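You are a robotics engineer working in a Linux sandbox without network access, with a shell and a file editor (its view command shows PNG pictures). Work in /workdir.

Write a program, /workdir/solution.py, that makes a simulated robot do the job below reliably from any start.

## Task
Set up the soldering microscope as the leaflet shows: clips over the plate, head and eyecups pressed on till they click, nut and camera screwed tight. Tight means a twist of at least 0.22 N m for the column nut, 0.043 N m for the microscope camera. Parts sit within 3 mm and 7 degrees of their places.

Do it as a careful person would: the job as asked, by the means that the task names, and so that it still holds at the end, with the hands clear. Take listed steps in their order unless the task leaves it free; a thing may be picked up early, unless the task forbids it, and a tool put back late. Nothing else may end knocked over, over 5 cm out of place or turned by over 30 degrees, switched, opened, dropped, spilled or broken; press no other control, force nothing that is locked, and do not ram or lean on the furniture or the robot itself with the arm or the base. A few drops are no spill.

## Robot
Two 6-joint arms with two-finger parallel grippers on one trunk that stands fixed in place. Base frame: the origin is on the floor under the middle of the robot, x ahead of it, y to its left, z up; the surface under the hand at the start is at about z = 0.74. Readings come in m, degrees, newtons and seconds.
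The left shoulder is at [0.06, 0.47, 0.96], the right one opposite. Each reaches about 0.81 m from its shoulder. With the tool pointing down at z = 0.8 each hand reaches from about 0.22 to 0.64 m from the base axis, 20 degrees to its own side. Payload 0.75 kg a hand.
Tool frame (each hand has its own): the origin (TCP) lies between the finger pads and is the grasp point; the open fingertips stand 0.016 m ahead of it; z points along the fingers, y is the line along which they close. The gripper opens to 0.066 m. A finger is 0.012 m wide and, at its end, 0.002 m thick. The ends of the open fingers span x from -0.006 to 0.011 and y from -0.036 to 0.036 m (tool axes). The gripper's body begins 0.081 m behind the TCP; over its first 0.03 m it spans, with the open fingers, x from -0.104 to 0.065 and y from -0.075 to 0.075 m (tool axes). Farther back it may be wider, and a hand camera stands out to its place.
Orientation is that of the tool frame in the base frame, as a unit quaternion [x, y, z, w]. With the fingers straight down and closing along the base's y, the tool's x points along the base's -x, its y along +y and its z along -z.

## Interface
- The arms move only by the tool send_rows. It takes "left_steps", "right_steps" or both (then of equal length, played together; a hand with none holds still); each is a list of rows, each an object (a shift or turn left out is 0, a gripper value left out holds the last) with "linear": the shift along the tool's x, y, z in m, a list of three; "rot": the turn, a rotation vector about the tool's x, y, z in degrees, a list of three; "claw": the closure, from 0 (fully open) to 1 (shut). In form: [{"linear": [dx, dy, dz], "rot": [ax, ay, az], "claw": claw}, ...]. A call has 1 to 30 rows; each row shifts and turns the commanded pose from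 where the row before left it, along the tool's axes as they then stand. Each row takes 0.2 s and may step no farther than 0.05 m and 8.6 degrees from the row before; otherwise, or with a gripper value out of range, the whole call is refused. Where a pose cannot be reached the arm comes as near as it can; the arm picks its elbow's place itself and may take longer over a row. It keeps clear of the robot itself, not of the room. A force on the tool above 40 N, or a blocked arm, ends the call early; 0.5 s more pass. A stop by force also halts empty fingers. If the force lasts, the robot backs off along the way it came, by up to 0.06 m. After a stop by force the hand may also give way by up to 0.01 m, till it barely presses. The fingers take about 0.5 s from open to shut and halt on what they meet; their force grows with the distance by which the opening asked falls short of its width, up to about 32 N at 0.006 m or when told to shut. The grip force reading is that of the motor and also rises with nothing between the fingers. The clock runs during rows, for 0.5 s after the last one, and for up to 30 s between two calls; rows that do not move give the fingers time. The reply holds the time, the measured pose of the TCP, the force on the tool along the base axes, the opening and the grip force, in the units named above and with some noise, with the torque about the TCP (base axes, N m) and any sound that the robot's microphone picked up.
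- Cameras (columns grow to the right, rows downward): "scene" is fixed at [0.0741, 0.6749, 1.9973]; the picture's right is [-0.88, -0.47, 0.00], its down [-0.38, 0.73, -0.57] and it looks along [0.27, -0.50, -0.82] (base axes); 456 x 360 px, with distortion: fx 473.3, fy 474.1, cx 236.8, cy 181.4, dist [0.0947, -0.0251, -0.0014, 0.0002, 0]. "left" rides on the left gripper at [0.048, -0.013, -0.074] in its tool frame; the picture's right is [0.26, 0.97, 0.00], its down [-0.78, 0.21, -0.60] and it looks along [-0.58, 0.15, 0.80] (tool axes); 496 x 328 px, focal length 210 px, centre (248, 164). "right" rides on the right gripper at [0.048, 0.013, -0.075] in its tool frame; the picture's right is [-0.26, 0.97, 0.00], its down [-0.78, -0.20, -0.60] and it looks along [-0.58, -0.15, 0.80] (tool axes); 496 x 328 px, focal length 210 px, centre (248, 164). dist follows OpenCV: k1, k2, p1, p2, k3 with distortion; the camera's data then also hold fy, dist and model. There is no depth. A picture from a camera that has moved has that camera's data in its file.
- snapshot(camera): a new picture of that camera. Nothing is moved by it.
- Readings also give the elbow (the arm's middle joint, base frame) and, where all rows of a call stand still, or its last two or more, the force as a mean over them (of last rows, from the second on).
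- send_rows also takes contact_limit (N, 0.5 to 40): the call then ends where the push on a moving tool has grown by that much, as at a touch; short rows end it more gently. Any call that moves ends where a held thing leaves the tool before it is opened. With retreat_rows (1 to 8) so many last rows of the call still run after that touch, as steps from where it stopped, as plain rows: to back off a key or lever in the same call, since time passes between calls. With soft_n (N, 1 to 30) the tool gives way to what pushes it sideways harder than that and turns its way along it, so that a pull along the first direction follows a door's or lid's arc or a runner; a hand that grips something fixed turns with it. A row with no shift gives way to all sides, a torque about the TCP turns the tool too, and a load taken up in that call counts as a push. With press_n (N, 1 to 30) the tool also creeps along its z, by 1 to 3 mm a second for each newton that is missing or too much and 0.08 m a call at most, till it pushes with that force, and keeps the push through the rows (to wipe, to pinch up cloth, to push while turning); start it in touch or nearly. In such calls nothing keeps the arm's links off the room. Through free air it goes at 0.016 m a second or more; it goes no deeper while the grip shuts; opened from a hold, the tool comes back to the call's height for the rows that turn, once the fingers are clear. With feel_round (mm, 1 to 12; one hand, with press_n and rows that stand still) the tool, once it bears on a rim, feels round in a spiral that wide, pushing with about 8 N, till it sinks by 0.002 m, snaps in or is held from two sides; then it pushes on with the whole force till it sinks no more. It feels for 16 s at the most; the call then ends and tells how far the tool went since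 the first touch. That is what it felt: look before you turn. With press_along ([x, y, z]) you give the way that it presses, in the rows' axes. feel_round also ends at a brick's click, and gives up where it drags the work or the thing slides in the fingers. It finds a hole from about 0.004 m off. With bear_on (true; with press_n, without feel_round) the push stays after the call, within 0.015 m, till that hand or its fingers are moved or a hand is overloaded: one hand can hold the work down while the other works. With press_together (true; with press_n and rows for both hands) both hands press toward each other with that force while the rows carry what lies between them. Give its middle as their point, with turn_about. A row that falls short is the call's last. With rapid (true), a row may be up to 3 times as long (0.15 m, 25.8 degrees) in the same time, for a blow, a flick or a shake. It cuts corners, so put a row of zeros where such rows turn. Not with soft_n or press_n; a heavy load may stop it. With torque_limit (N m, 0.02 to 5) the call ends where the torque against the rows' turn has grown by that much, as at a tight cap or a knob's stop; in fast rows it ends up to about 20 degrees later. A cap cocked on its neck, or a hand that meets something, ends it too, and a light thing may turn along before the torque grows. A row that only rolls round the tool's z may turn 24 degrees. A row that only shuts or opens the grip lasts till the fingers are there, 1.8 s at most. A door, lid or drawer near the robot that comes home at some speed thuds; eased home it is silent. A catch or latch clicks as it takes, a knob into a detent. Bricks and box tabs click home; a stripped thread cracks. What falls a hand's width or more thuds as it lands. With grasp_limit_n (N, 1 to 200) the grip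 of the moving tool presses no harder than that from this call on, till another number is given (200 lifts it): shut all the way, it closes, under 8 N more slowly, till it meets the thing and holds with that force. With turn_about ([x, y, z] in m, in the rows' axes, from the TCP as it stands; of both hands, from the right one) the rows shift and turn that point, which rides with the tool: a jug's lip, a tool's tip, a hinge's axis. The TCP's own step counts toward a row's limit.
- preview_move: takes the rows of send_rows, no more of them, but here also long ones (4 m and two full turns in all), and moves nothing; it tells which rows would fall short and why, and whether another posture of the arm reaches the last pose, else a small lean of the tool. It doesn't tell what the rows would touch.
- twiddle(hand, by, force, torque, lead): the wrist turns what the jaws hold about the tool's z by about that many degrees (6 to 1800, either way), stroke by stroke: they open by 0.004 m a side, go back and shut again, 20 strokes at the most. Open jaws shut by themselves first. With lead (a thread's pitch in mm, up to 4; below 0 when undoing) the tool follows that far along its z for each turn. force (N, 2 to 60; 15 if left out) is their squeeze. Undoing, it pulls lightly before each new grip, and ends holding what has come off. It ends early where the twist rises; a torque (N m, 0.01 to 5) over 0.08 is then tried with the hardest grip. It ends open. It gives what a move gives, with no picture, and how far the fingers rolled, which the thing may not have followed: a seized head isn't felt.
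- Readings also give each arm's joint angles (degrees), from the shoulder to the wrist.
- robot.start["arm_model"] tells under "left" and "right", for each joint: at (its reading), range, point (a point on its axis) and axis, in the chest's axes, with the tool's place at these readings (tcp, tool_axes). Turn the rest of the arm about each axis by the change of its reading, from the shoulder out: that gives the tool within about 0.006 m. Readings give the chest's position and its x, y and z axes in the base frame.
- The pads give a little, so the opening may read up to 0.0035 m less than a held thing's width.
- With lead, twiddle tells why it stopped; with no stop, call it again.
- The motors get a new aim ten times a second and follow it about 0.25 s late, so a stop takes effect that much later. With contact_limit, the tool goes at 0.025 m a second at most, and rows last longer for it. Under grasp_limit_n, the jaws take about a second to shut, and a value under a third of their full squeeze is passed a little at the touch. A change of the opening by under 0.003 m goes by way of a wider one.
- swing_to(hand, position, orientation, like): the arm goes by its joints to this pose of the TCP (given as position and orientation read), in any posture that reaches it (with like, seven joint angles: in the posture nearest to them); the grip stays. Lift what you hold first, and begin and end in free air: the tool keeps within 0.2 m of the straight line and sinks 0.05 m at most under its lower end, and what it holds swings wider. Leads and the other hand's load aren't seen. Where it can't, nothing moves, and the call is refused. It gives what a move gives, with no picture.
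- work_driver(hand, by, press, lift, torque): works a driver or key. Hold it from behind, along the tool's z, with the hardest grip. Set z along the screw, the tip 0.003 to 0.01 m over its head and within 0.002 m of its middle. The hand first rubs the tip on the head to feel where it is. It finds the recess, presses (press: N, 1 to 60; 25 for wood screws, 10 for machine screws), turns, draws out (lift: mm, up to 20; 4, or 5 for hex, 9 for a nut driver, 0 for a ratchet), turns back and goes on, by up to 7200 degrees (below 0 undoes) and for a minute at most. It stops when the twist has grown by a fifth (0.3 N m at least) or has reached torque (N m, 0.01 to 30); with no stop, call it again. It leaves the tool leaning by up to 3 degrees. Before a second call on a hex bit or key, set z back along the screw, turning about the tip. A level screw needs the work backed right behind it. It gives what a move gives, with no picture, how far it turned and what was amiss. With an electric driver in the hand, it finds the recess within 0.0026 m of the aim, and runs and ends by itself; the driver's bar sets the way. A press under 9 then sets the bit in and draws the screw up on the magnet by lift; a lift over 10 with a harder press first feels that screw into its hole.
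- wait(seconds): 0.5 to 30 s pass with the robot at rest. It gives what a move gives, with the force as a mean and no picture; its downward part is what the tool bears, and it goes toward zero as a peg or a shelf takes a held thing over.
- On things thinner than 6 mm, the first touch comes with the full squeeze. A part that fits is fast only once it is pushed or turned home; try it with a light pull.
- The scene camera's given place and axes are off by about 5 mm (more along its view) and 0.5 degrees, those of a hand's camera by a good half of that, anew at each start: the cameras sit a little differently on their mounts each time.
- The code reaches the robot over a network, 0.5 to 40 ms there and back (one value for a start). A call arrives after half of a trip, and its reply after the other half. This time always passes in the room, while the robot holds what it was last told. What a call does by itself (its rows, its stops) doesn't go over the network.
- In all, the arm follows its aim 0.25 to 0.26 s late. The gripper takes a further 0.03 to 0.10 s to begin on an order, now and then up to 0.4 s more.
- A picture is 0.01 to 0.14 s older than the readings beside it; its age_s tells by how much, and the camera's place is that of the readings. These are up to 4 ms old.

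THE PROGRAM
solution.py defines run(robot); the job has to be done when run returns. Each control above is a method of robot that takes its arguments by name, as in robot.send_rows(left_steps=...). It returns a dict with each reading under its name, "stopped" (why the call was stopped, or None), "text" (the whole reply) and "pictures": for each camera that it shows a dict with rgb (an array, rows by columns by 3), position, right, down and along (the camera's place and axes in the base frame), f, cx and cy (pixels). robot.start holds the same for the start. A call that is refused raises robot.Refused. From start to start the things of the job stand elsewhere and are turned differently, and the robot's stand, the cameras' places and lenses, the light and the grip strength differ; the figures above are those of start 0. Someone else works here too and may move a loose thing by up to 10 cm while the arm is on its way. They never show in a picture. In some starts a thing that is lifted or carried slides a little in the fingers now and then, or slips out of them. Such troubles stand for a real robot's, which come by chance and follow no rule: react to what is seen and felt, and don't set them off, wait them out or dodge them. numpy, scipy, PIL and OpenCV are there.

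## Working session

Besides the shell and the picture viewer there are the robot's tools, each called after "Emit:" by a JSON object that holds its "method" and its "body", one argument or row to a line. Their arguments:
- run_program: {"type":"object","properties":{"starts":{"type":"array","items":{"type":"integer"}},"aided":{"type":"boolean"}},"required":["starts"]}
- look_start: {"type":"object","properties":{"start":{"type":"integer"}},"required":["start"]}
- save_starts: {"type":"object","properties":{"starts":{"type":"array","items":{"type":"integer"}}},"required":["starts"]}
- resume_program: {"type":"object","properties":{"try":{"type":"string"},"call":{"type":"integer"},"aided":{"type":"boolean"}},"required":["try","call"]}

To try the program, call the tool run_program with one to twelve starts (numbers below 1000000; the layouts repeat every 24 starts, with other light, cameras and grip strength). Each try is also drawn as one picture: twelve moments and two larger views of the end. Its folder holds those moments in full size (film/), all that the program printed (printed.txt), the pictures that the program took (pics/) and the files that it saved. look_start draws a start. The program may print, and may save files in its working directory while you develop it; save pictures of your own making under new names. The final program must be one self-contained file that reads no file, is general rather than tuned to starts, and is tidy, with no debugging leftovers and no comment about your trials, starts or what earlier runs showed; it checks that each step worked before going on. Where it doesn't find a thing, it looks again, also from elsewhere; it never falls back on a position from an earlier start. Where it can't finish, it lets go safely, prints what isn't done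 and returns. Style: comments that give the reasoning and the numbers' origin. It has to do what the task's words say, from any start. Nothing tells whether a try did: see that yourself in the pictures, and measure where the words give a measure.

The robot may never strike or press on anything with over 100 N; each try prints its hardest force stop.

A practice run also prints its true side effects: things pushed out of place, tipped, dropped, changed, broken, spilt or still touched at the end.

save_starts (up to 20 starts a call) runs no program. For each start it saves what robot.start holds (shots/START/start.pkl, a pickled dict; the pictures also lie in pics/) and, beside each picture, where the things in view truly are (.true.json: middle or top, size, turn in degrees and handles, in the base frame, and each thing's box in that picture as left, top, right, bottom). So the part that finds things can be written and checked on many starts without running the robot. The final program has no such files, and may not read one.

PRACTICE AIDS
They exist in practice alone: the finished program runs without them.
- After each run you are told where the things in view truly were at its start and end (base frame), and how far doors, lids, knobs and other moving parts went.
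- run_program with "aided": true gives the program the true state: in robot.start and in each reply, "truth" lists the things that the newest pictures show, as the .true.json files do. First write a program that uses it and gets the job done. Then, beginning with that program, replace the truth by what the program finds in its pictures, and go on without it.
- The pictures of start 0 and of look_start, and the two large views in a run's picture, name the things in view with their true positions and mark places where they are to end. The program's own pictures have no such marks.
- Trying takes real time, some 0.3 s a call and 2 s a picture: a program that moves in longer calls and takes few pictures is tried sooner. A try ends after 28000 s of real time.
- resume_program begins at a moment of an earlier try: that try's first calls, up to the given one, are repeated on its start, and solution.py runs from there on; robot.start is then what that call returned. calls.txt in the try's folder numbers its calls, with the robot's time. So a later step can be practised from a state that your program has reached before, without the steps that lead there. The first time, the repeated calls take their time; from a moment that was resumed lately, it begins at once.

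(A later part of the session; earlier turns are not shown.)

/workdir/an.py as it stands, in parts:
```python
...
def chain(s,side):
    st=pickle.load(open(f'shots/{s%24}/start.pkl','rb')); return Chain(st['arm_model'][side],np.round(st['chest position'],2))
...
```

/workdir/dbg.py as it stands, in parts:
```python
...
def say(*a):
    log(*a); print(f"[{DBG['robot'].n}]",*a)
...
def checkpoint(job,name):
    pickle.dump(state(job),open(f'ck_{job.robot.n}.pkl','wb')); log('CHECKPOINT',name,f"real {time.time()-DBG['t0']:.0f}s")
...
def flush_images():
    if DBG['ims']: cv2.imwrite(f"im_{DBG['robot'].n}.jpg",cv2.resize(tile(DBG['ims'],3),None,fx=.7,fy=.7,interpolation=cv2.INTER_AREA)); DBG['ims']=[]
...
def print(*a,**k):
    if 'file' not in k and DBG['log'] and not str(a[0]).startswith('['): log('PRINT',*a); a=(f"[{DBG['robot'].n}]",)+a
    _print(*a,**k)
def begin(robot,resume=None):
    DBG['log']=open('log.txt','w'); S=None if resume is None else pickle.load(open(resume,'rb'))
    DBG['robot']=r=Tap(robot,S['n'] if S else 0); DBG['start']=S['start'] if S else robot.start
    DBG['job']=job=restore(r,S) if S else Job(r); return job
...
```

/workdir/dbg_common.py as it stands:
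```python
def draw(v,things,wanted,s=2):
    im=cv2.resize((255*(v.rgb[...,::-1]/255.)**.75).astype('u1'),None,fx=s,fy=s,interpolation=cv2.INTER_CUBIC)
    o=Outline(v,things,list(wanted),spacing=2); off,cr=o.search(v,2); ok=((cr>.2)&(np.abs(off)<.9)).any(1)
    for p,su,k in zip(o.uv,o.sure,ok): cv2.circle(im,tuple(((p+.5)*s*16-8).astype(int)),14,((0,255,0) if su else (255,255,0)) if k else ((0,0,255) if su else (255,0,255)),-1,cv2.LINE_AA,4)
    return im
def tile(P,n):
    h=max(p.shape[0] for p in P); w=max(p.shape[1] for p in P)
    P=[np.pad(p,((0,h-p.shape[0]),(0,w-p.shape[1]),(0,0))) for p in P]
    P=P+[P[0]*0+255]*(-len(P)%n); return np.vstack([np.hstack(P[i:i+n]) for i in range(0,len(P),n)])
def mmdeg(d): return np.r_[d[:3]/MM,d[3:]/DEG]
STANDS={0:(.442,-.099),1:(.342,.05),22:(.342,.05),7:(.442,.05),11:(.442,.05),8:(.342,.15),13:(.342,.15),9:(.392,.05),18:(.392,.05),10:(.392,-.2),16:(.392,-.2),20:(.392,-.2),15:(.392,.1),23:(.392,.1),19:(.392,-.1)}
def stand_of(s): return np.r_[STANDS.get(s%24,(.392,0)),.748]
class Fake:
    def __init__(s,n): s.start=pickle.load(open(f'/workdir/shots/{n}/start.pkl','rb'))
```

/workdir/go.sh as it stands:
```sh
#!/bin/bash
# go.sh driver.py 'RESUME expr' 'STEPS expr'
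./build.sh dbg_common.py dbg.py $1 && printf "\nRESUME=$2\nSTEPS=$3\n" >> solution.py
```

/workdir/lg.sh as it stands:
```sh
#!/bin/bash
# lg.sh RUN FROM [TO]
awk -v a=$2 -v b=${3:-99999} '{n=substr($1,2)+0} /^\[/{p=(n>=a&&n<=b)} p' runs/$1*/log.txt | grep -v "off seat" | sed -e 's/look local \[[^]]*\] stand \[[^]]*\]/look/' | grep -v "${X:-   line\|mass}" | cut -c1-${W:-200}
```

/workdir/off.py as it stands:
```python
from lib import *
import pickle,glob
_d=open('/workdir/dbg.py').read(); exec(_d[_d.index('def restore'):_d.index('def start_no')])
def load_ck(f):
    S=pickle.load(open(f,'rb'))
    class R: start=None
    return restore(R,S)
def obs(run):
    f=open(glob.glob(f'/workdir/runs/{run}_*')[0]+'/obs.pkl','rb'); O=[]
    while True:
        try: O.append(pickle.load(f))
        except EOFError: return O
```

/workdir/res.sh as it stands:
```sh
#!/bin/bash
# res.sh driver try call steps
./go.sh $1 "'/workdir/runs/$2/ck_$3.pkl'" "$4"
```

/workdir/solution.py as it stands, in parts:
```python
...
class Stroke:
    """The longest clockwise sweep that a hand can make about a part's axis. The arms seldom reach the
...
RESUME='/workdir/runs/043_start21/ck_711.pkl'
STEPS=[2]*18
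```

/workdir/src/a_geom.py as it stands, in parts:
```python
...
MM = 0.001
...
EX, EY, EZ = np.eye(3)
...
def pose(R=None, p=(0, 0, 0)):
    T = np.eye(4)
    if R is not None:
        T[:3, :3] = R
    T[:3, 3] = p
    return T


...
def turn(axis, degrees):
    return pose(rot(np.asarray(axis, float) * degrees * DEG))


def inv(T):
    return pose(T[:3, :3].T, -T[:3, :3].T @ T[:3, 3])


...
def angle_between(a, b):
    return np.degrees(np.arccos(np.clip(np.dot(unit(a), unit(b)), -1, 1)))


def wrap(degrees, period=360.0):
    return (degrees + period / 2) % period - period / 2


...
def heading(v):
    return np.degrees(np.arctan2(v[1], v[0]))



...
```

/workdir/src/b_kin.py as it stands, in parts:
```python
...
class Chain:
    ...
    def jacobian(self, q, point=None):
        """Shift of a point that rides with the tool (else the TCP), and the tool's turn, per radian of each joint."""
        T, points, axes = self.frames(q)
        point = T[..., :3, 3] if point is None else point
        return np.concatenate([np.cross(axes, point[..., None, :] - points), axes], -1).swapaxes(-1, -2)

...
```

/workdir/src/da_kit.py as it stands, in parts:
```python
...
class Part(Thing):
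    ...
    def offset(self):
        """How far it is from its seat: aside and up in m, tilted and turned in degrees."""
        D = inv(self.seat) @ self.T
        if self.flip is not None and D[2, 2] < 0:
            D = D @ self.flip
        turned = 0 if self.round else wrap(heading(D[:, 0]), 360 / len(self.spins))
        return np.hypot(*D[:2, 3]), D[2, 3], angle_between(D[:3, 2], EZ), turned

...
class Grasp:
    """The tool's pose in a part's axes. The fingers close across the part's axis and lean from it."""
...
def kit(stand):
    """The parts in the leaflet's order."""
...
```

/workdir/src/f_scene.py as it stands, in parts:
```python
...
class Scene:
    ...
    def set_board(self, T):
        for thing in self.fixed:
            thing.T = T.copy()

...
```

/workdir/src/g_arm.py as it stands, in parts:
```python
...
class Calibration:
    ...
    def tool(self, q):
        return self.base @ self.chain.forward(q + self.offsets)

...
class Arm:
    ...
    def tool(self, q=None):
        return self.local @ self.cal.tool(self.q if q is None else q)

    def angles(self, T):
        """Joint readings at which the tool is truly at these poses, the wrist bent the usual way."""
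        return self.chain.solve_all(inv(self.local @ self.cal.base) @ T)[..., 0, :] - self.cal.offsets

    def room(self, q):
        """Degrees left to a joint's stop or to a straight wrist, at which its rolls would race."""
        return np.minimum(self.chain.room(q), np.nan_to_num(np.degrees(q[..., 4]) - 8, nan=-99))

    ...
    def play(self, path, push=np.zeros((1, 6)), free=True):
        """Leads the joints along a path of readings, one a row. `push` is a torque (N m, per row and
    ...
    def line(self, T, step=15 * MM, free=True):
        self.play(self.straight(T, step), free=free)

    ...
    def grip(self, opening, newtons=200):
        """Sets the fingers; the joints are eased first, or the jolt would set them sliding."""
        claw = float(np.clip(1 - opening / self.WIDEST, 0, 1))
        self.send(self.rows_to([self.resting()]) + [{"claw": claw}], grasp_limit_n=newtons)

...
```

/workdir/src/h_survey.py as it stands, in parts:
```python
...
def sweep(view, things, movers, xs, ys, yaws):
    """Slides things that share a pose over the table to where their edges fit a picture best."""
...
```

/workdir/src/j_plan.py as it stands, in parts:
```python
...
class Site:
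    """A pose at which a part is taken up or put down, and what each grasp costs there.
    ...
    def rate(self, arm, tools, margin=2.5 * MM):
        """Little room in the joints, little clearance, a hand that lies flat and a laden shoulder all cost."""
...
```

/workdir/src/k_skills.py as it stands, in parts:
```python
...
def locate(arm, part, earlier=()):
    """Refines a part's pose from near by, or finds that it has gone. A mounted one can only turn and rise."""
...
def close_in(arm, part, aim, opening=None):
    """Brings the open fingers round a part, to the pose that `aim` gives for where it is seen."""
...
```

```bash
cd /workdir; cat src/e_vision.py; cat lib.py t17.py t15.py; ls runs | tail -8; ls runs/043*/ runs/044*/
```

```text
# ---------------------------------------------------------------- fitting shapes to pictures

class View:
    """A picture without distortion and the camera's pose. `near` holds what rides with the
    camera (fingers, a held part), at poses in the camera's axes."""

    def __init__(self, picture):
        self.f = float(picture["f"])
        self.centre = np.array([picture["cx"], picture["cy"]], float) - 0.5   # pixel middles at whole numbers
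        rgb = np.ascontiguousarray(picture["rgb"])
        if picture.get("dist") is not None:
            K = np.array([[self.f, 0, self.centre[0]], [0, self.f, self.centre[1]], [0, 0, 1]])
            lens = K.copy()
            lens[1, 1] = picture.get("fy", self.f)
            rgb = cv2.undistort(rgb, lens, np.array(picture["dist"], float), None, K)
        self.rgb = rgb
        self.size = np.array(rgb.shape[1::-1])
        axes = np.array([picture["right"], picture["down"], picture["along"]], float).T
        self.T = pose(Rotation.from_matrix(axes).as_matrix(), picture["position"])
        self.near, self.prior, self.info = [], self.T.copy(), None

    def smooth(self, sigma):
        return cv2.GaussianBlur(self.rgb.astype(np.float32), (0, 0), sigma)

    def pixels(self, local):
        return local[..., :2] / np.maximum(local[..., 2:], 1e-4) * self.f + self.centre

    def project(self, points):
        return self.pixels(apply(inv(self.T), points))

    def rays(self, uv):
        return np.concatenate([(uv - self.centre) / self.f, np.ones(uv.shape[:-1] + (1,))], -1)

    def inside(self, uv, border=2):
        return ((uv >= border) & (uv <= self.size - 1 - border)).all(-1)

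    def placed(self, things):
        """Each thing in sight, with its pose in the camera's axes."""
        back = inv(self.T)
        listed = [(t, back @ t.T) for t in things if t not in self.near] + [(t, t.T) for t in self.near]
        cone = np.arctan(np.linalg.norm(self.size) / 2 / self.f)
        middles = np.array([apply(M, t.shape.middle) for t, M in listed]).reshape(-1, 3)
        off = np.hypot(middles[:, 0], middles[:, 1]) * np.cos(cone) - middles[:, 2] * np.sin(cone)
        return [pair for pair, o in zip(listed, off) if o < pair[0].shape.radius]


def lookup(image, uv):
    flat = uv.reshape(-1, 2).astype(np.float32)
    width = 1024                                # remap takes no more than 32767 rows or columns
    grid = np.resize(flat, (len(flat) // width + 1, width, 2)) if len(flat) else np.zeros((1, 1, 2), np.float32)
    out = cv2.remap(image, grid, None, cv2.INTER_LINEAR, borderMode=cv2.BORDER_REPLICATE)
    return out.reshape((-1,) + image.shape[2:])[:len(flat)].reshape(uv.shape[:-1] + image.shape[2:])


def shade(colours, upward):
    """The room's light comes from above: sides show about 0.7 of a top's brightness."""
    lit = np.array(colours, float)
    lit[..., :3] *= (0.68 + np.where(upward > 0, 0.32, 0.2) * upward)[..., None]
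    return lit


def cast(view, placed, uv):
    """What each pixel should show: depth, shaded colour and the index into `placed` (-1: nothing known)."""
    depth, colour, which = np.full(len(uv), np.inf), np.zeros((len(uv), 4)), np.full(len(uv), -1)
    if not len(uv) or not placed:
        return depth, colour, which
    low, high = uv.min(0), uv.max(0)
    gathered = []
    for k, (thing, M) in enumerate(placed):
        shape = thing.shape
        middle = apply(M, shape.middle)
        if middle[2] > 1.5 * shape.radius:
            span = 2 * view.f * shape.radius / (middle[2] - shape.radius)
            if (view.pixels(middle) + span < low).any() or (view.pixels(middle) - span > high).any():
                continue
        normals, vertices = shape.normals @ M[:3, :3].T, apply(M, shape.vertices)
        front = (normals * vertices[shape.quads[:, 0]]).sum(1) < 0
        gathered.append((vertices[shape.quads[front]], normals[front], shape.colours[front], np.full(front.sum(), k)))
    if not gathered:
        return depth, colour, which
    corners, normals, colours, owner = (np.concatenate(part) for part in zip(*gathered))
    # Faces and pixels meet in cells of 4 px, so that each face is tried on few pixels only.
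    flat = view.pixels(corners)
    first = np.floor((np.maximum(flat.min(1), low) - low) / 4).astype(int)
    last = np.floor((np.minimum(flat.max(1), high) - low) / 4).astype(int)
    cell = ((uv - low) // 4).astype(int)
    columns, rows = cell.max(0) + 1
    key = cell[:, 1] * columns + cell[:, 0]
    order = np.argsort(key)
    starts = np.searchsorted(key[order], np.arange(columns * rows + 1))
    usable = (last >= first).all(1) & (corners[..., 2].max(1) > 0.005)
    face, row = spread(np.where(usable, last[:, 1] - first[:, 1] + 1, 0))
    begin = starts[(first[face, 1] + row) * columns + first[face, 0]]
    run, step = spread(starts[(first[face, 1] + row) * columns + last[face, 0] + 1] - begin)
    face, pixel = face[run], order[begin[run] + step]
    rays, sides = view.rays(uv), np.cross(corners, np.roll(corners, -1, 1))
    for side in range(4):
        within = np.einsum("ij,ij->i", sides[face, side], rays[pixel]) <= 1e-14
        face, pixel = face[within], pixel[within]
    far = (normals * corners[:, 0]).sum(1)[face] / (np.einsum("ij,ij->i", normals[face], rays[pixel]) - 1e-15)
    order = np.argsort(-far)
    order = order[far[order] > 0]
    face, pixel = face[order], pixel[order]
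    depth[pixel], which[pixel] = far[order], owner[face]
    colour[pixel] = shade(colours[face], normals[face] @ view.T[2, :3])
    return depth, colour, which


class Outline:
    """Points on the visible edges of some things, with the step in colour expected across each."""

    def __init__(self, view, things, wanted, spacing=2.5, most=450):
        placed = view.placed(things)
        parts = [(np.zeros((0, 3)), np.zeros((0, 3)), np.zeros(0, int), np.zeros(0, int), np.zeros((0, 3)))]
        for k, (thing, M) in enumerate(placed):
            if thing in wanted:
                points, tangents, source = self.along_edges(view, thing.shape, M, spacing, most)
                parts.append((points, tangents, np.full(len(points), k), np.full(len(points), wanted.index(thing)), source))
        points, tangents, own, owner, source = (np.concatenate(part) for part in zip(*parts))
        uv = view.pixels(points)
        way = unit(view.pixels(points + 1e-4 * tangents) - uv)
        normal = np.c_[way[:, 1], -way[:, 0]]
        depth, colour, which = cast(view, placed, np.vstack([uv, uv + 1.2 * normal, uv - 1.2 * normal]))
        depth, colour, which = depth.reshape(3, -1), colour.reshape(3, -1, 4), which.reshape(3, -1)
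        unknown = (which[1:] < 0).any(0)
        step = (colour[1, :, :3] - colour[2, :, :3]) / (colour[1:, :, :3].mean((0, 2)) + 25)[:, None]
        size = np.linalg.norm(step, axis=1) / np.sqrt(3)
        shiny = colour[1:, :, 3].any(0)
        # Something nearer right beside an edge would be taken for it.
        crowded = ((depth[1:] < points[:, 2] - 12 * MM) & (which[1:] != own)).any(0)
        keep = ((depth[0] > points[:, 2] - 1.5 * MM) & view.inside(uv, 3) & ~crowded & (which[1:] == own).any(0)
                & ((size > 0.08) | unknown | (shiny & (which[1] != which[2]))))
        self.sure = (~unknown & (size > np.where(shiny, 0.5, 0.25)))[keep]
        self.size = np.where(unknown, 0.3, size)[keep]
        self.points, self.tangents, self.uv, self.normal = points[keep], tangents[keep], uv[keep], normal[keep]
        self.step, self.owner, self.source = unit(step[keep]), owner[keep], source[keep]

    @staticmethod
    def along_edges(view, shape, M, spacing, most):
        vertices = apply(M, shape.vertices)
        front = ((shape.normals @ M[:3, :3].T) * vertices[shape.quads[:, 0]]).sum(1) < 0
        a, b = front[shape.edges[:, 2]], front[shape.edges[:, 3]]
        shown = (a != b) | (shape.sharp & a)
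        edges, spans = shape.edges[shown], shape.spans[shown]
        start, way = vertices[edges[:, 0]], vertices[edges[:, 1]] - vertices[edges[:, 0]]
        ends = start[:, None] + way[:, None] * spans[..., None]
        uv = view.pixels(ends)
        length = np.linalg.norm(uv[:, 1] - uv[:, 0], axis=1) * ((ends[..., 2] > 0.015).all(1) & view.inside(uv).any(1))
        total = np.r_[0, np.cumsum(length)]
        marks = np.arange(spacing / 2, total[-1], max(spacing, total[-1] / (3 * most)))
        piece = np.searchsorted(total, marks) - 1
        u = spans[piece, 0] + (marks - total[piece]) / length[piece] * (spans[piece, 1] - spans[piece, 0])
        return start[piece] + way[piece] * u[:, None], unit(way[piece]), np.c_[edges[piece, :2], u]

    def response(self, change, level):
        """How much a change of colour per pixel (..., points, 3) looks like the expected edge."""
        change = change / (level[..., None] + 25) / np.sqrt(3)
        return np.where(self.sure, (change * self.step).sum(-1), np.linalg.norm(change, axis=-1))

    def search(self, view, reach):
        """The three best edges across each point: their offsets in px and how credible each is."""
        s = np.arange(-reach - 1, reach + 1.1, 0.5)
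        line = self.uv + s[:, None, None] * self.normal
        side = np.c_[-self.normal[:, 1], self.normal[:, 0]]
        image = view.smooth(0.6)
        profile = sum(lookup(image, line + k * side) for k in (-1, 0, 1)) / 3
        r = self.response(profile[2:] - profile[:-2], profile[np.abs(s) < 2.1].mean((0, 2)))
        before, here, after = r[:-2], r[1:-1], r[2:]
        # A sharp step spreads over about two pixels; weak ones must still stand out of the grain.
        full = np.clip(0.3 * self.size, 0.07, 0.25)
        credit = np.clip((here - 0.018) / full, 0, 1.5) * (here >= before) * (here > after)
        credit *= view.inside(line[2:-2], 1)
        offsets = s[2:-2, None] + 0.25 * (after - before) / np.maximum(2 * here - before - after, 1e-6)
        best = np.argsort(-credit, axis=0)[:3]
        credit = np.take_along_axis(credit, best, 0)
        return np.where(credit > 0, np.take_along_axis(offsets, best, 0), 0).T, credit.T

    def slopes(self, view):
        """Pixels across the edge for each metre that a point moves, in the camera's axes."""
        x, y, z = self.points.T
        across = self.normal * view.f / z[:, None]
        return np.c_[across, -(across[:, 0] * x + across[:, 1] * y) / z]


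def information(T, shift_mm, turn_deg, lever=np.zeros(3)):
    """Inverse covariance of a pose that is known this well along and about the axes of T;
    the shift is that of the point at `lever` from its origin."""
    info, link = np.zeros((6, 6)), np.eye(6)
    for k, sigma in enumerate((np.ones(3) * shift_mm * MM, np.ones(3) * turn_deg * DEG)):
        info[3 * k:3 * k + 3, 3 * k:3 * k + 3] = T[:3, :3] @ np.diag(sigma ** -2.0) @ T[:3, :3].T
    link[:3, 3:] = np.cross(lever, np.eye(3))
    return link.T @ info @ link


EDGE_SIGMA = 1.2        # px; well above the scatter of 0.3, since neighbouring points err together


def fit(views, things, loose, marks=(), reaches=(6, 3, 2)):
    """Moves the things in `loose` (thing: information on its present pose; bases first) and each camera
    that has `info` until the edges of `loose` and `marks` lie on the pictures' edges.
    Returns for each of those things the share of its edge points found and their number."""
    wanted = list(loose) + [t for t in marks if t not in loose]
    unknowns = list(loose) + [v for v in views if v.info is not None]
    priors = [(t.T.copy(), loose[t]) for t in loose] + [(v.prior, v.info) for v in unknowns[len(loose):]]
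    count = 6 * len(unknowns)
    if not views:
        return {thing: (0.0, 0) for thing in wanted}
    for reach in reaches:
        blocks = []
        for view in views:
            outline = Outline(view, things, wanted)
            offsets, credit = outline.search(view, reach)
            slopes, J = outline.slopes(view), np.zeros((len(offsets), count))
            for k, thing in enumerate(wanted):
                own, riding = outline.owner == k, thing in view.near
                frame = np.eye(4) if riding else view.T
                g, X = slopes[own] @ frame[:3, :3].T, apply(frame, outline.points[own])
                mover = thing
                while mover not in loose and mover.base is not None:
                    mover = mover.base
                if mover in loose:
                    j = 6 * unknowns.index(mover)
                    J[own, j:j + 6] = np.c_[g, np.cross(X - mover.T[:3, 3], g)]
                if view.info is not None and not riding:
                    j = 6 * unknowns.index(view)
                    J[own, j:j + 6] = -np.c_[g, np.cross(X - view.T[:3, 3], g)]
            blocks.append((J, offsets, credit, np.where(outline.sure, 1.0, 0.4), outline.owner))
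        J, offsets, credit, trust, owner = (np.concatenate(part) for part in zip(*blocks))
        held, pull, step = np.zeros((count, count)), np.zeros(count), np.zeros(count)
        for k, (unknown, (T, info)) in enumerate(zip(unknowns, priors)):
            held[6 * k:6 * k + 6, 6 * k:6 * k + 6] = info
            pull[6 * k:6 * k + 6] = info @ difference(T, unknown.T)
        # Each point is shared among its candidate edges and "no edge"; the sharing narrows step by step.
        for sigma in np.geomspace(reach / 2, max(0.5, reach / 6), 7) if count else ():
            like = credit * np.exp(-0.5 * ((offsets - (J @ step)[:, None]) / sigma) ** 2)
            total = like.sum(1) + 1e-9
            weight = trust * total / (total + 0.25) / EDGE_SIGMA ** 2
            aim = (like * offsets).sum(1) / total
            step = np.linalg.solve(J.T @ (J * weight[:, None]) + held, J.T @ (weight * aim) + pull)
        for unknown, T in [(unknown, twist(unknown.T, own)) for unknown, own in zip(unknowns, step.reshape(-1, 6))]:
            unknown.T = T
    found = (np.minimum(2 * credit, 1) * (np.abs(offsets - (J @ step)[:, None]) < 0.9)).max(1)
    if count:
        spread_of = np.linalg.inv(J.T @ (J * weight[:, None]) + held)
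        for k, unknown in enumerate(unknowns):
            unknown.covariance = spread_of[6 * k:6 * k + 6, 6 * k:6 * k + 6]
    return {thing: ((trust * found)[owner == k].sum() / (trust[owner == k].sum() + 3), int((owner == k).sum()))
            for k, thing in enumerate(wanted)}


def edge_scores(view, outline, motions, blur=1.3):
    """How well an outline lies on edges after each of many rigid motions in the camera's axes."""
    image = view.smooth(blur)
    across, down = (cv2.Sobel(image, cv2.CV_32F, 1 - k, k, scale=1 / 8) for k in (0, 1))
    level, trust = image.mean(2), np.where(outline.sure, 1.0, 0.4)
    full = np.clip(0.3 * outline.size, 0.07, 0.25) / blur
    scores = []
    for M in np.array_split(motions, len(motions) * len(trust) // 150000 + 1):
        uv = view.pixels(outline.points @ M[:, :3, :3].transpose(0, 2, 1) + M[:, None, :3, 3])
        change = lookup(across, uv) * outline.normal[:, :1] + lookup(down, uv) * outline.normal[:, 1:]
        r = np.clip(outline.response(change, lookup(level, uv)) / full, -0.5, 1) * view.inside(uv)
        scores.append(r @ trust / (trust.sum() + 3))
    return np.concatenate(scores)


def aim_camera(view, things, marks, degrees):
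    """Turns a camera that may point wrong by this much so that the marks fall on the picture's edges."""
    for span, step, blur in ((degrees, 1.0, 2.5), (1.5, 0.5, 1.5)):
        outline = Outline(view, things, list(marks), spacing=6, most=70)
        line = np.arange(-span, span + 0.01, step)
        turns = np.array(list(itertools.product(line, line, np.arange(-span, span + 0.01, 2 * step)))) * DEG
        motions = np.tile(np.eye(4), (len(turns), 1, 1))
        motions[:, :3, :3] = Rotation.from_rotvec(turns).as_matrix()
        scores = edge_scores(view, outline, motions, blur)
        view.T = view.T @ inv(motions[scores.argmax()])
    return scores.max()

import glob,pickle,sys,json,os
for f in sorted(glob.glob('/workdir/src/*.py')): exec(compile(open(f).read(),f,'exec'))
np.set_printoptions(precision=2,suppress=True,linewidth=200)
exec(open('/workdir/dbg_common.py').read())
exec(open('lib.py').read()); exec(open('loadsv.py').read())
def dry(sc,parts,rng):
    for p in parts:
        t=time.time(); out=[]
        for k in range(4):
            try: m=next_move(sc,p,rng,[])
            except Trouble as e: out.append('NONE'); break
            out.append(f"{m.arm.side[0]} {m.cost:.1f} lean {m.grasp.lean}"); p.T=m.target.T@m.given
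            if m.final: break
        p.T=p.seat
        print(f'   {p.name[-7:]} {time.time()-t:.0f}s',' > '.join(out),end=';')
if __name__=='__main__':
  for s in map(int,sys.argv[1:]):
    sc,arms,views,sv,D=load_survey(f'sv/{s}.pkl'); sc.arms=arms; rng=np.random.default_rng(0)
    parts=kit(sc.stand)
    for p,(n,T) in zip(parts,pickle.load(open(f'sv/{s}_parts.pkl','rb'))): p.T=T
    sc.parts=list(parts); print('\nstart',s); dry(sc,parts,rng)
exec(open('lib.py').read()); exec(open('loadsv.py').read())
from tr import truth
def check(sc,parts,TR,s):
    for p in parts:
        c=apply(inv(sc.board.T),p.middle)+stand_of(s)+[0,.001,0]; T=[x for x in TR if x['name']==p.name]
        e=min(T,key=lambda x:np.linalg.norm(x['centre']-c)) if T else None
        err=np.linalg.norm(e['centre']-c)/MM if e else -1; tilt=angle_between(p.T[:3,2],EZ)
        if p not in sc.parts or err>3 or (e and min(abs(tilt-e['tilt']),abs(180-tilt-e['tilt']) if p.flip is not None else 99)>6): print('  ',p.name,p in sc.parts,round(p.score,2),'err',round(err,1),'tilt',round(tilt),e and e['tilt'])
if __name__=='__main__':
  for s in map(int,sys.argv[1:]):
    sc,arms,views,sv,D=load_survey(f'sv/{s}.pkl'); rng=np.random.default_rng(0); t=time.time()
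    fit(views, sc.things, {sc.leaflet: information(sc.leaflet.T, (15, 15, 2), (0.5, 1.5, 3))}, (), (12, 8, 4, 2))
    parts=kit(sc.stand); identify(parts,views,sc,rng,.7); print('start',s,round(time.time()-t),np.array([p.score for p in parts])); check(sc,parts,truth(s%24),s)
    pickle.dump([(p.name,p.T) for p in parts],open(f'sv/{s}_parts.pkl','wb'))
037_start21
038_start21
039_start21
040_start21
041_start21
042_start21
043_start21
044_start21
runs/043_start21/:
calls.txt
ck_631.pkl
ck_660.pkl
ck_686.pkl
ck_711.pkl
film.png
im_631.jpg
im_660.jpg
im_686.jpg
im_711.jpg
log.txt
obs.pkl
printed.txt
solution.py

runs/044_start21/:
calls.txt
ck_728.pkl
ck_736.pkl
ck_744.pkl
ck_752.pkl
ck_760.pkl
ck_768.pkl
ck_776.pkl
ck_784.pkl
ck_792.pkl
ck_800.pkl
ck_808.pkl
ck_816.pkl
ck_824.pkl
ck_832.pkl
ck_840.pkl
ck_848.pkl
ck_856.pkl
ck_864.pkl
film.png
im_775.jpg
im_847.jpg
im_864.jpg
log.txt
obs.pkl
printed.txt
solution.py
```

```bash
cd /workdir; cat > t21.py <<'EOF'
from off import *
job=load_ck('runs/043_start21/ck_711.pkl'); sc=job.scene
B0=sc.board.T.copy(); cam=job.kit[15]; nut=job.kit[6]
base=[(p,p.T.copy()) for p in job.kit]
print('board',B0[:3,3],heading(B0[:,0]), cam.offset())
for pos in [(.392,0),(.442,-.099),(.342,.05),(.442,.05),(.342,.15),(.392,.05),(.392,-.2),(.392,.1),(.392,-.1)]:
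    B=pose(B0[:3,:3],[pos[0],pos[1],.748]); D=B@inv(sc.board.T)
    for p in job.kit:
        if not p.mounted: p.T=D@p.T
    sc.leaflet.T=D@sc.leaflet.T
    sc.set_board(B)
    t=time.time()
    try:
        holder,hold,s=steadied_stroke(sc,cam)
        T=cam.parent.T@hold
        print(pos,'holder',holder.side,'z',T[:3,2].round(2),'x',T[:3,0].round(2),'room',holder.room(holder.angles(T)).round(),'turner',s.arm.side,'lean',s.grasp.lean,s.first,s.last,round(s.merit),f'{time.time()-t:.0f}s')
    except Trouble as e: print(pos,e)
EOF
python t21.py
```

```text
board [0.38 0.   0.75] 0.0 (np.float64(1.1102230246251565e-16), np.float64(0.004762685821210866), np.float64(0.00011459665254114654), np.float64(-0.17456281731017498))
(0.392, 0) holder right z [-0.64  0.72 -0.26] x [-0.17  0.19  0.97] room 21.0 turner left lean 30 305 210 41 1s
(0.442, -0.099) the hands cannot hold the camera adapter and turn the microscope camera
(0.342, 0.05) holder right z [-0.64  0.72 -0.26] x [-0.17  0.19  0.97] room 23.0 turner left lean 10 310 215 64 1s
(0.442, 0.05) the hands cannot hold the camera adapter and turn the microscope camera
(0.342, 0.15) the hands cannot hold the camera adapter and turn the microscope camera
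(0.392, 0.05) holder left z [-0.74 -0.67  0.  ] x [ 0. -0. -1.] room 19.0 turner right lean 40 50 -45 35 1s
(0.392, -0.2) the hands cannot hold the camera adapter and turn the microscope camera
(0.392, 0.1) the hands cannot hold the camera adapter and turn the microscope camera
(0.392, -0.1) the hands cannot hold the camera adapter and turn the microscope camera
```

```bash
cd /workdir; cat x4.py; grep -i "stroke\|adapter" runs/044*/log.txt | cut -c1-260 | head -40; cat runs/044*/printed.txt | cut -c1-250 | head -30
```

```text
def run(robot):
    job=begin(robot,RESUME); sc=job.scene; p=job.kit[15]
    try:
        st=Stroke(sc,p); say(st.arm.side,st.grasp.lean,st.first,st.last); arm=sc.use(st.arm)
        F=st.frame.copy(); G=st.grasp.T
        def tool(a): return F@turn(EZ,a)@G
        def tau(): return np.array(arm.reply[arm.side+'_moment'])@arm.tool()[:3,2]
        def yaw(): return heading((inv(F)@p.T)[:,0])
        def sweep_(a,b,free): arm.play(arm.angles(np.array([tool(x) for x in np.linspace(a,b,int(abs(a-b)/8)+2)[1:]])),free=free)
        def look():
            arm.snapshot_truth=None
            observe(arm,{p:information(p.T,(1,1,1),(1,1,12),p.T[:3,:3]@p.shape.middle)},reaches=(10,6,3,2))
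            F[:3,3]=p.T[:3,3]
        def start(): return st.first-(st.first-yaw())%90
        def truth(): return [(x['centre'],x['yaw'],x['tilt']) for x in job.robot.truth if x['name'] in('microscope camera','camera adapter')]
        arm.grip(64*MM); arm.travel(tool(start())@at(z=-45)); look(); arm.line(tool(start())@at(z=-15)); look(); arm.line(tool(start()),5*MM)
        for k,N in enumerate(STEPS):
            a0=start(); arm.grip(0,newtons=N); out=[f'g{arm.opening/MM:.1f}/{arm.reply[arm.side+"_finger_force"]}']
            A=np.linspace(a0,st.last+5,5)
            for a,b in zip(A,A[1:]):
                sweep_(a,b,False); out.append(f'{tau():.2f}/{arm.opening/MM:.1f}')
            arm.grip(64*MM); p.T=p.T@turn(EZ,A[-1]-a0); look()
            say(k,f'N {N} from {a0:.0f} to {A[-1]:.0f} yaw {wrap(yaw()-A[-1],90):.0f} h {p.offset()[1]/MM:.1f}',*out,truth())
            sweep_(A[-1],start(),True); checkpoint(job,'stroke')
    except Exception: say(traceback.format_exc()[-200:])
    flush_images()
[711] settle camera adapter [0.5 0.8 1.1 0. ]
[728] CHECKPOINT stroke real 293s
[736] CHECKPOINT stroke real 317s
[744] CHECKPOINT stroke real 338s
[752] CHECKPOINT stroke real 360s
[760] CHECKPOINT stroke real 383s
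[768] CHECKPOINT stroke real 405s
[776] CHECKPOINT stroke real 423s
[784] CHECKPOINT stroke real 442s
[792] CHECKPOINT stroke real 461s
[800] CHECKPOINT stroke real 483s
[808] CHECKPOINT stroke real 505s
[816] CHECKPOINT stroke real 530s
[824] CHECKPOINT stroke real 556s
[832] CHECKPOINT stroke real 581s
[840] CHECKPOINT stroke real 609s
[848] CHECKPOINT stroke real 641s
[856] CHECKPOINT stroke real 669s
[864] CHECKPOINT stroke real 700s
[711] left 30 310 210
[727] 0 N 2 from 270 to 215 yaw -0 h 3.5 g40.0/3.2 -0.02/40.0 0.02/40.0 -0.05/40.0 0.05/40.0 [([0.363, 0.001, 0.994], -78.0, 0), ([0.363, 0.001, 1.04], -88.0, 0)]
[735] 1 N 2 from 305 to 215 yaw -0 h 3.4 g40.0/0.8 -0.00/40.0 0.07/40.0 0.06/40.0 0.02/40.0 [([0.363, 0.001, 0.994], -89.0, 0), ([0.363, 0.001, 1.04], -178.0, 0)]
[743] 2 N 2 from 305 to 215 yaw -1 h 3.4 g39.7/3.8 -0.00/39.7 0.02/39.7 0.03/39.7 0.03/39.7 [([0.363, 0.001, 0.994], -177.0, 0), ([0.363, 0.001, 1.04], 92.0, 0)]
[751] 3 N 2 from 304 to 215 yaw -1 h 3.1 g40.1/1.8 0.03/40.1 -0.00/40.1 -0.01/40.1 0.11/40.1 [([0.364, 0.001, 0.994], 173.0, 0), ([0.364, 0.001, 1.04], 2.0, 0)]
[759] 4 N 2 from 304 to 215 yaw -0 h 2.9 g39.9/3.8 0.03/40.0 0.05/40.0 0.05/40.0 0.06/40.0 [([0.363, 0.001, 0.994], 164.0, 0), ([0.363, 0.001, 1.04], -88.0, 0)]
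[767] 5 N 2 from 305 to 215 yaw -0 h 2.8 g40.3/0.6 0.01/40.1 0.04/40.1 0.01/40.1 0.03/40.1 [([0.363, 0.002, 0.994], 120.0, 0), ([0.363, 0.002, 1.04], -178.0, 0)]
[775] 6 N 2 from 305 to 215 yaw 0 h 2.7 g39.7/4.1 -0.04/39.8 0.02/39.8 0.01/39.8 0.03/39.8 [([0.363, 0.002, 0.994], 119.0, 0), ([0.363, 0.002, 1.04], 92.0, 0)]
[783] 7 N 2 from 305 to 215 yaw 0 h 2.6 g40.1/4.3 -0.02/39.7 -0.01/39.7 0.05/39.7 0.04/39.7 [([0.363, 0.001, 0.994], 115.0, 0), ([0.363, 0.002, 1.039], 2.0, 0)]
[791] 8 N 2 from 305 to 215 yaw -0 h 2.5 g40.0/3.0 0.04/40.0 -0.02/40.0 0.00/40.0 0.00/40.0 [([0.363, 0.001, 0.994], 42.0, 0), ([0.363, 0.001, 1.039], -88.0, 0)]
[799] 9 N 2 from 305 to 215 yaw -0 h 2.4 g39.8/1.7 -0.00/39.9 0.02/39.9 0.00/39.9 0.05/39.9 [([0.363, 0.001, 0.994], 28.0, 0), ([0.363, 0.001, 1.039], -178.0, 0)]
[807] 10 N 2 from 305 to 215 yaw -0 h 2.3 g40.1/1.0 0.03/39.9 0.02/39.9 0.01/39.9 0.09/39.9 [([0.363, 0.002, 0.994], -24.0, 0), ([0.363, 0.002, 1.039], 92.0, 0)]
[815] 11 N 2 from 305 to 215 yaw 0 h 2.0 g39.7/3.5 0.03/39.7 0.02/39.7 0.01/39.7 0.01/39.7 [([0.364, 0.002, 0.994], -44.0, 0), ([0.364, 0.002, 1.039], 2.0, 0)]
[823] 12 N 2 from 305 to 215 yaw 1 h 1.8 g40.1/4.1 -0.01/40.1 -0.02/40.1 0.02/40.1 0.02/40.1 [([0.363, 0.002, 0.994], -49.0, 0), ([0.363, 0.002, 1.039], -87.0, 0)]
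[831] 13 N 2 from 306 to 215 yaw 0 h 1.7 g39.7/2.8 -0.03/39.7 0.01/39.7 -0.00/39.7 0.06/39.7 [([0.363, 0.002, 0.994], -61.0, 0), ([0.363, 0.002, 1.039], -178.0, 0)]
[839] 14 N 2 from 305 to 215 yaw -0 h 1.5 g39.9/3.3 0.03/39.9 -0.02/39.9 0.06/39.9 0.06/39.9 [([0.363, 0.002, 0.994], -79.0, 0), ([0.363, 0.002, 1.038], 92.0, 0)]
[847] 15 N 2 from 305 to 215 yaw 0 h 1.3 g39.9/4.2 0.00/39.7 0.02/39.7 0.05/40.1 0.04/39.9 [([0.363, 0.002, 0.994], -117.0, 0), ([0.363, 0.002, 1.038], 2.0, 0)]
[855] 16 N 2 from 305 to 215 yaw 0 h 1.3 g39.7/1.3 -0.04/39.9 0.00/39.9 -0.02/39.9 -0.01/39.9 [([0.363, 0.002, 0.994], -138.0, 0), ([0.363, 0.002, 1.038], -88.0, 0)]
[863] 17 N 2 from 305 to 215 yaw 0 h 1.3 g39.8/3.9 -0.04/39.8 -0.00/39.8 0.06/39.8 -0.02/39.8 [([0.363, 0.002, 0.994], 136.0, 0), ([0.363, 0.002, 1.038], -177.0, 0)]
```

```bash
cd /workdir; cat > t21.py <<'EOF'
from off import *
job=load_ck('runs/043_start21/ck_711.pkl'); sc=job.scene
B0=sc.board.T.copy(); cam=job.kit[15]; nut=job.kit[6]
POS=[(.392,0),(.442,-.099),(.342,.05),(.442,.05),(.342,.15),(.392,.05),(.392,-.2),(.392,.1),(.392,-.1)]
def put(pos):
    B=pose(B0[:3,:3],[pos[0]-.012,pos[1],.748]); D=B@inv(sc.board.T)
    sc.leaflet.T=D@sc.leaflet.T
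    for p in job.kit:
        if not p.mounted: p.T=D@p.T
    sc.set_board(B)
if __name__=='__main__':
  for pos in POS:
    put(pos); base=cam.parent
    print(pos)
    for arm in sc.arms:
        s=Stroke(arm,cam); print('  ',arm.side,'alone',(s.grasp.lean,s.first,s.last) if s.merit else None,end=' ')
        holds = (base.spins @ np.array([Grasp(0, (0, 33, 8), 0, lean).T for lean in (-90, -75,-60,60, 75, 90)])[:, None]).reshape(-1, 4, 4)
        c=Site(sc, base, base.T, run=0).rate(arm, base.T @ holds); T=base.T@holds
        print('holds',(c<np.inf).sum(),[(round(c[k],1),round(heading(T[k,:3,2])),round(angle_between(T[k,:3,2],-EZ))) for k in np.argsort(c)[:6] if c[k]<np.inf])
EOF
python t21.py | sed 's/np.float64//g;s/np.int64//g'
```

```text
(0.392, 0)
   left alone ((30), (305), (210)) holds 5 [((3.3), -138, 75), ((3.5), -138, 75), ((5.3), -138, 90), ((5.4), -138, 60), ((5.6), -138, 90)]
   right alone ((30), (60), (-35)) holds 6 [((2.7), 132, 75), ((3.0), 132, 75), ((3.6), 117, 60), ((3.9), 132, 90), ((4.2), 132, 90), ((4.9), 132, 60)]
(0.442, -0.099)
   left alone None holds 0 []
   right alone ((10), (40), (-55)) holds 6 [((3.6), 117, 60), ((3.7), 132, 75), ((4.1), 132, 75), ((5.3), 132, 60), ((5.7), 132, 90), ((6.0), 132, 90)]
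(0.342, 0.05)
   left alone ((0), (360), (265)) holds 8 [((2.7), -138, 75), ((3.1), -138, 75), ((3.7), -138, 90), ((3.8), -138, 90), ((4.7), -153, 60), ((4.8), -138, 60)]
   right alone ((30), (55), (-40)) holds 6 [((2.7), 132, 75), ((3.0), 132, 75), ((3.6), 117, 60), ((3.6), 132, 90), ((3.9), 132, 90), ((4.9), 132, 60)]
(0.442, 0.05)
   left alone ((20), (305), (210)) holds 1 [((9.5), -138, 90)]
   right alone None holds 1 [((3.8), 117, 60)]
(0.342, 0.15)
   left alone ((0), (360), (175)) holds 8 [((2.9), -138, 75), ((3.3), -138, 75), ((4.8), -138, 60), ((5.0), -153, 60), ((5.3), -138, 90), ((5.3), -138, 90)]
   right alone None holds 1 [((3.9), 117, 60)]
(0.392, 0.05)
   left alone ((10), (300), (205)) holds 5 [((2.8), -138, 75), ((3.1), -138, 75), ((4.3), -138, 90), ((4.3), -138, 90), ((4.8), -138, 60)]
   right alone ((40), (55), (-40)) holds 5 [((3.6), 117, 60), ((4.1), 132, 75), ((4.3), 132, 75), ((6.1), 132, 90), ((6.6), 132, 90)]
(0.392, -0.2)
   left alone None holds 0 []
   right alone ((0), (145), (-40)) holds 6 [((3.5), 117, 60), ((4.5), 132, 75), ((5.0), 132, 75), ((5.2), 132, 60), ((8.3), 132, 90), ((8.3), 132, 90)]
(0.392, 0.1)
   left alone ((0), (360), (175)) holds 6 [((3.1), -138, 75), ((3.5), -138, 75), ((4.8), -138, 60), ((5.2), -138, 90), ((5.3), -138, 90), ((8.6), -153, 60)]
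   right alone None holds 1 [((3.7), 117, 60)]
(0.392, -0.1)
   left alone None holds 0 []
   right alone ((0), (155), (-30)) holds 8 [((2.8), 132, 75), ((3.2), 132, 75), ((3.6), 117, 60), ((4.8), 132, 90), ((4.8), 132, 60), ((4.9), 132, 90)]
```

```bash
cd /workdir; cat > x5.py <<'EOF'
def run(robot):
    job=begin(robot,RESUME); sc=job.scene; p=job.kit[15]; base=p.parent
    try:
        holder,hold,st=steadied_stroke(sc,p); arm=st.arm; say(arm.side,st.grasp.lean,st.first,st.last)
        arm.engaged=p; locate(arm,p)
        def tau(): return np.array(arm.reply[arm.side+'_moment'])[2]
        def truth():
            T={x['name']:x for x in job.robot.truth if x['name'] in('microscope camera','camera adapter')}
            if len(T)<2: return T
            a,c=T['camera adapter'],T['microscope camera']; return f"rel {wrap(c['yaw']-a['yaw']):.0f} ad {a['yaw']} z {c['centre'][2]} tilt {c['tilt']}"
        placed=False
        for N,push,held in STEPS:
            if held and not placed:
                close_in(holder,base,lambda: base.T@hold); placed=True; say('holder in',holder.opening)
            if held and holder.opening>33*MM: holder.grip(0); say('holder shut',holder.opening)
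            if placed and not held and holder.opening<33*MM: holder.grip(39*MM)
            arm.line(st.tool(st.start),3*MM)
            a0=st.start; arm.grip(0,newtons=N); out=[f'g{arm.opening/MM:.1f}']; w=arm.opening
            A=np.linspace(a0,st.last,7)
            for a,b in zip(A,A[1:]):
                path=arm.angles(np.array([st.tool(x) for x in np.linspace(a,b,3)[1:]]))
                arm.play(path,push=(-push*EZ)@arm.chain.jacobian(path)[...,:3,:],free=False)
                out.append(f'{tau():.2f}/{arm.opening/MM:.1f}')
                if arm.opening>w+5*MM: break
                p.T=p.T@turn(EZ,b-a)
            out.append(f"F{np.array(arm.reply[arm.side+'_wrist_force'])}")
            arm.grip(64*MM); locate(arm,p)
            say(f'N {N} push {push} held {held} {a0:.0f}>{b:.0f} h {p.offset()[1]/MM:.1f}',*out,truth())
            st.sweep(b,st.start,True); checkpoint(job,'stroke')
    except Exception: say(traceback.format_exc()[-400:])
    flush_images()
EOF
./res.sh x5.py 044_start21 864 '[(6,4,0)]*8+[(1.5,0,1),(12,10,0),(2.5,0,1),(25,18,0),(3.5,0,1),(5,0,1),(8,0,1),(12,0,1),(20,0,1),(32,0,1)]'
```

```text
2540 solution.py
```

Emit:
{"method": "resume_program", "body": {
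  "try": "044_start21",
  "call": 864,
  "aided": true
}}

```text
start 21: the program ran to its end; ended at 1608 s after 178 calls; force stops 0; side effects: mi adapter is still touched; mi camera is still touched; picture: runs/045_start21/film.png
truly, at the start (base frame, m): stage plate middle [0.271, 0.173, 0.753], turned -123.0 degrees; stage clip middle [0.38, 0.428, 0.745], turned 129.0 degrees; stage clip middle [0.341, 0.346, 0.753], turned -174.0 degrees; long spacer middle [0.441, 0.306, 0.785], turned 88.0 degrees; focus arm middle [0.444, 0.236, 0.773], turned -90.0 degrees; red collar middle [0.362, 0.12, 0.754], turned 84.0 degrees; ring light middle [0.501, 0.404, 0.759], turned 5.0 degrees; zoom body middle [0.579, -0.038, 0.785], turned 63.0 degrees; eyepiece middle [0.394, -0.205, 0.773], turned 71.0 degrees; eyepiece middle [0.317, -0.453, 0.765], turned -30.0 degrees; camera adapter middle [0.312, -0.267, 0.776], turned -132.0 degrees; column nut middle [0.492, 0.336, 0.756], turned -90.0 degrees; microscope head middle [0.394, -0.4, 0.781], turned 94.0 degrees; eyecup middle [0.589, 0.046, 0.748], turned -127.0 degrees; eyecup middle [0.497, -0.384, 0.754], turned -78.0 degrees; microscope camera middle [0.607, -0.118, 0.761], turned -96.0 degrees
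truly, at the end (base frame, m): stage plate middle [0.352, 0.003, 0.773], turned -148.0 degrees; stage clip middle [0.38, 0.428, 0.745], turned 129.0 degrees; stage clip middle [0.37, 0.036, 0.776], turned -25.0 degrees; long spacer middle [0.458, 0.002, 0.819], turned 90.0 degrees; focus arm middle [0.399, 0.003, 0.882], turned -90.0 degrees; red collar middle [0.458, 0.003, 0.913], turned 88.0 degrees; ring light middle [0.352, 0.004, 0.865], turned -60.0 degrees; zoom body middle [0.358, 0.005, 0.892], turned -93.0 degrees; eyepiece middle [0.32, 0.043, 0.996], turned 167.0 degrees; eyepiece middle [0.314, -0.019, 0.998], turned -13.0 degrees; camera adapter middle [0.362, 0.008, 0.995], turned -109.0 degrees; column nut middle [0.458, 0.003, 0.927], turned 1.0 degrees; microscope head middle [0.343, 0.009, 0.965], turned -96.0 degrees; eyecup middle [0.307, 0.045, 1.018], turned 104.0 degrees; eyecup middle [0.301, -0.017, 1.02], turned 81.0 degrees; microscope camera middle [0.362, 0.01, 1.039], turned -83.0 degrees
tilt 0
[897] N 6 push 4 held 0 307>215 h 1.3 g39.8 0.14/40.2 0.14/39.9 0.09/39.9 0.04/39.9 0.09/39.9 0.11/40.0 F[-5.8  5.8  0.5] rel 25 ad -113.0 z 1.038 tilt 0
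[908] N 6 push 4 held 0 306>215 h 1.3 g40.1 0.07/40.1 0.08/40.2 0.08/40.2 0.04/40.2 0.08/40.2 0.07/40.2 F[-7.2  5.9  0. ] rel 26 ad 156.0 z 1.038 tilt 0
[919] N 6 push 4 held 0 305>215 h 1.4 g40.1 0.12/39.7 0.13/39.7 0.10/39.7 0.06/39.7 0.03/39.7 0.12/39.7 F[-5.9  4.8  0.3] rel 25 ad 66.0 z 1.038 tilt 0
[930] N 6 push 4 held 0 305>215 h 1.4 g39.9 0.12/40.0 0.09/40.0 0.10/40.0 0.03/40.0 0.10/39.9 0.12/39.9 F[-6.   5.7  1.2] rel 26 ad -24.0 z 1.038 tilt 0
[941] N 6 push 4 held 0 306>215 h 1.4 g39.9 0.03/39.8 0.10/39.8 0.14/39.8 0.04/39.8 0.12/39.8 0.17/39.8 F[-6.1  4.7  1.5] rel 26 ad -114.0 z 1.038 tilt 0
[952] N 6 push 4 held 0 306>215 h 1.3 g39.8 0.17/39.8 0.09/39.8 0.10/39.8 0.09/39.8 0.12/39.8 0.14/39.8 F[-5.1  4.5  3.1] rel 25 ad 157.0 z 1.038 tilt 0
[962] holder in 0.039
[963] holder shut 0.0285
[969] N 1.5 push 0 held 1 307>276 h 2.1 g40.3 0.20/44.2 0.25/48.0 F[  6.5 -14.7   2.9] rel 25 ad 151.0 z 1.039 tilt 3
[981] N 12 push 10 held 0 302>215 h 1.3 g39.7 0.22/39.9 0.15/39.7 0.16/39.7 0.13/39.7 0.15/39.7 0.16/39.8 F[-4.4  3.1  6.2] rel 26 ad 64.0 z 1.038 tilt 0
[983] holder shut 0.0289
[989] N 2.5 push 0 held 1 307>276 h 2.2 g39.9 0.27/43.7 0.25/47.9 F[  6.9 -14.1   2.2] rel 26 ad 61.0 z 1.039 tilt 3
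[1001] N 25 push 18 held 0 303>215 h 1.5 g39.4 0.42/39.3 0.25/39.3 0.22/39.3 0.18/39.7 0.16/39.5 0.26/39.8 F[-7.2  2.6 16.7] rel 25 ad -25.0 z 1.038 tilt 0
[1003] holder shut 0.0284
[1009] N 3.5 push 0 held 1 307>277 h 2.1 g39.8 0.11/42.2 0.25/46.1 F[  5.9 -10.6   2.7] rel 25 ad -36.0 z 1.039 tilt 2
[1016] N 5 push 0 held 1 296>269 h 2.0 g39.9 0.39/41.6 0.28/45.5 F[ 4.6 -6.6  0.9] rel 26 ad -42.0 z 1.039 tilt 3
[1025] N 8 push 0 held 1 292>241 h 1.3 g39.8 0.36/42.4 0.49/44.5 0.47/44.7 0.40/47.4 F[-5.1  5.4 -0.1] rel 26 ad -67.0 z 1.039 tilt 4
[1036] N 12 push 0 held 1 250>215 h 2.2 g45.4 0.54/45.5 0.19/45.5 0.33/45.5 0.43/45.5 0.40/45.5 0.28/45.5 F[-7.6  8.4 -0.7] rel 25 ad -102.0 z 1.039 tilt 2
[1042] s": rows[first:first + 30]}, **limits)
    ~~~~~~~~~^^^^^^^^^^^^^^^^^^^^^^^^^^^^^^^^^^^^^^^^^^^^^^^^^^^^^^^^^^^^^^^^^^^^^^^^^^^^^^^^^^
  File "solution.py", line 1088, in call
    raise Trouble(f"the {self.side} arm was stopped: {reply['stopped']}")
<run_path>.Trouble: the left arm was stopped: stopped in row 2 (right hand): the held thing left the tool; the commanded pose is now the measured one
```

```bash
cd /workdir; head -5 runs/045*/printed.txt | cut -c1-250; grep -n "REPLY\|CHECKPOINT" runs/045*/log.txt | cut -c1-250; ./lg.sh 045 952 972
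```

```text
[864] left 30 310 215
[875] N 6 push 4 held 0 306>215 h 1.4 g39.5 0.11/39.6 0.09/39.5 0.08/39.5 0.04/39.5 0.10/39.5 0.11/39.5 F[-5.8  3.9  0.3] rel 36 ad 57.0 z 1.038 tilt 0
[886] N 6 push 4 held 0 306>215 h 1.2 g39.7 0.12/39.7 0.15/39.7 0.12/39.7 0.13/39.7 0.06/39.7 0.10/39.7 F[-5.3  5.5  2.6] rel 25 ad -22.0 z 1.038 tilt 0
[897] N 6 push 4 held 0 307>215 h 1.3 g39.8 0.14/40.2 0.14/39.9 0.09/39.9 0.04/39.9 0.09/39.9 0.11/40.0 F[-5.8  5.8  0.5] rel 25 ad -113.0 z 1.038 tilt 0
[908] N 6 push 4 held 0 306>215 h 1.3 g40.1 0.07/40.1 0.08/40.2 0.08/40.2 0.04/40.2 0.08/40.2 0.07/40.2 F[-7.2  5.9  0. ] rel 26 ad 156.0 z 1.038 tilt 0
8:[876] CHECKPOINT stroke real 1711s
14:[887] CHECKPOINT stroke real 1736s
20:[898] CHECKPOINT stroke real 1761s
26:[909] CHECKPOINT stroke real 1786s
32:[920] CHECKPOINT stroke real 1811s
38:[931] CHECKPOINT stroke real 1841s
44:[942] CHECKPOINT stroke real 1879s
50:[953] CHECKPOINT stroke real 1918s
66:[970] CHECKPOINT stroke real 1974s
73:[982] CHECKPOINT stroke real 2012s
81:[990] CHECKPOINT stroke real 2047s
88:[1002] CHECKPOINT stroke real 2081s
96:[1010] CHECKPOINT stroke real 2117s
102:[1017] CHECKPOINT stroke real 2149s
108:[1026] CHECKPOINT stroke real 2188s
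114:[1037] CHECKPOINT stroke real 2229s
117:[1042] REPLY send_rows stopped in row 2 (right hand): the held thing left the tool; the commanded pose is now the measured one {}
[952] look 0.09 | microscope camera 0.78/281 d[-0.4  0.8 -0.1  1.   0.4  1.5] truth-me [-1.4 -1.2  0.4] tilt 0/1
[952] N 6 push 4 held 0 306>215 h 1.3 g39.8 0.17/39.8 0.09/39.8 0.10/39.8 0.09/39.8 0.12/39.8 0.14/39.8 F[-5.1  4.5  3.1] rel 25 ad 157.0 z 1.038 tilt 0
[953] CHECKPOINT stroke real 1918s
[956]   grip 66.0 -> 65.7 0.1 [-0.1 -0.1 -0.1 -0.1  0.1  0.1]
[957] look 0.00 | camera adapter 0.91/96 d[ 0.1 -0.7 -0.   0.1 -0.2 -2. ] truth-me [-1.6 -0.4  0.9] tilt 0/0
[959] look 0.00 | camera adapter 0.92/107 d[ 0.1 -1.   0.   0.1 -0.3  0.3] truth-me [-1.6 -0.1  0.9] tilt 0/1
[960]   grip 38.8 -> 39.0 0.1 [ 0.   0.1  0.2  0.   0.  -0. ]
[962] holder in 0.039
[963]   grip 0.0 -> 28.5 32.8 [ 0.1 -0.   0.1  0.  -0.1 -0.1]
[963] holder shut 0.0285
[965]   grip 0.0 -> 40.3 4.3 [-0.8 -0.3  0.2 -0.1  0.   0.1]
[968]   grip 64.0 -> 63.6 0.0 [-0.2 -0.   0.   0.   0.  -0. ]
[969] look 0.01 | microscope camera 0.90/315 d[-1.   2.3  0.7 -3.2 -2.  10.8] truth-me [-1.3 -1.2  0.7] tilt 3/4
[969] N 1.5 push 0 held 1 307>276 h 2.1 g40.3 0.20/44.2 0.25/48.0 F[  6.5 -14.7   2.9] rel 25 ad 151.0 z 1.039 tilt 3
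[970] CHECKPOINT stroke real 1974s
[971]   grip 39.0 -> 38.5 0.2 [-0.5  0.5  0.3 -0.1 -0.1  0.1]
```

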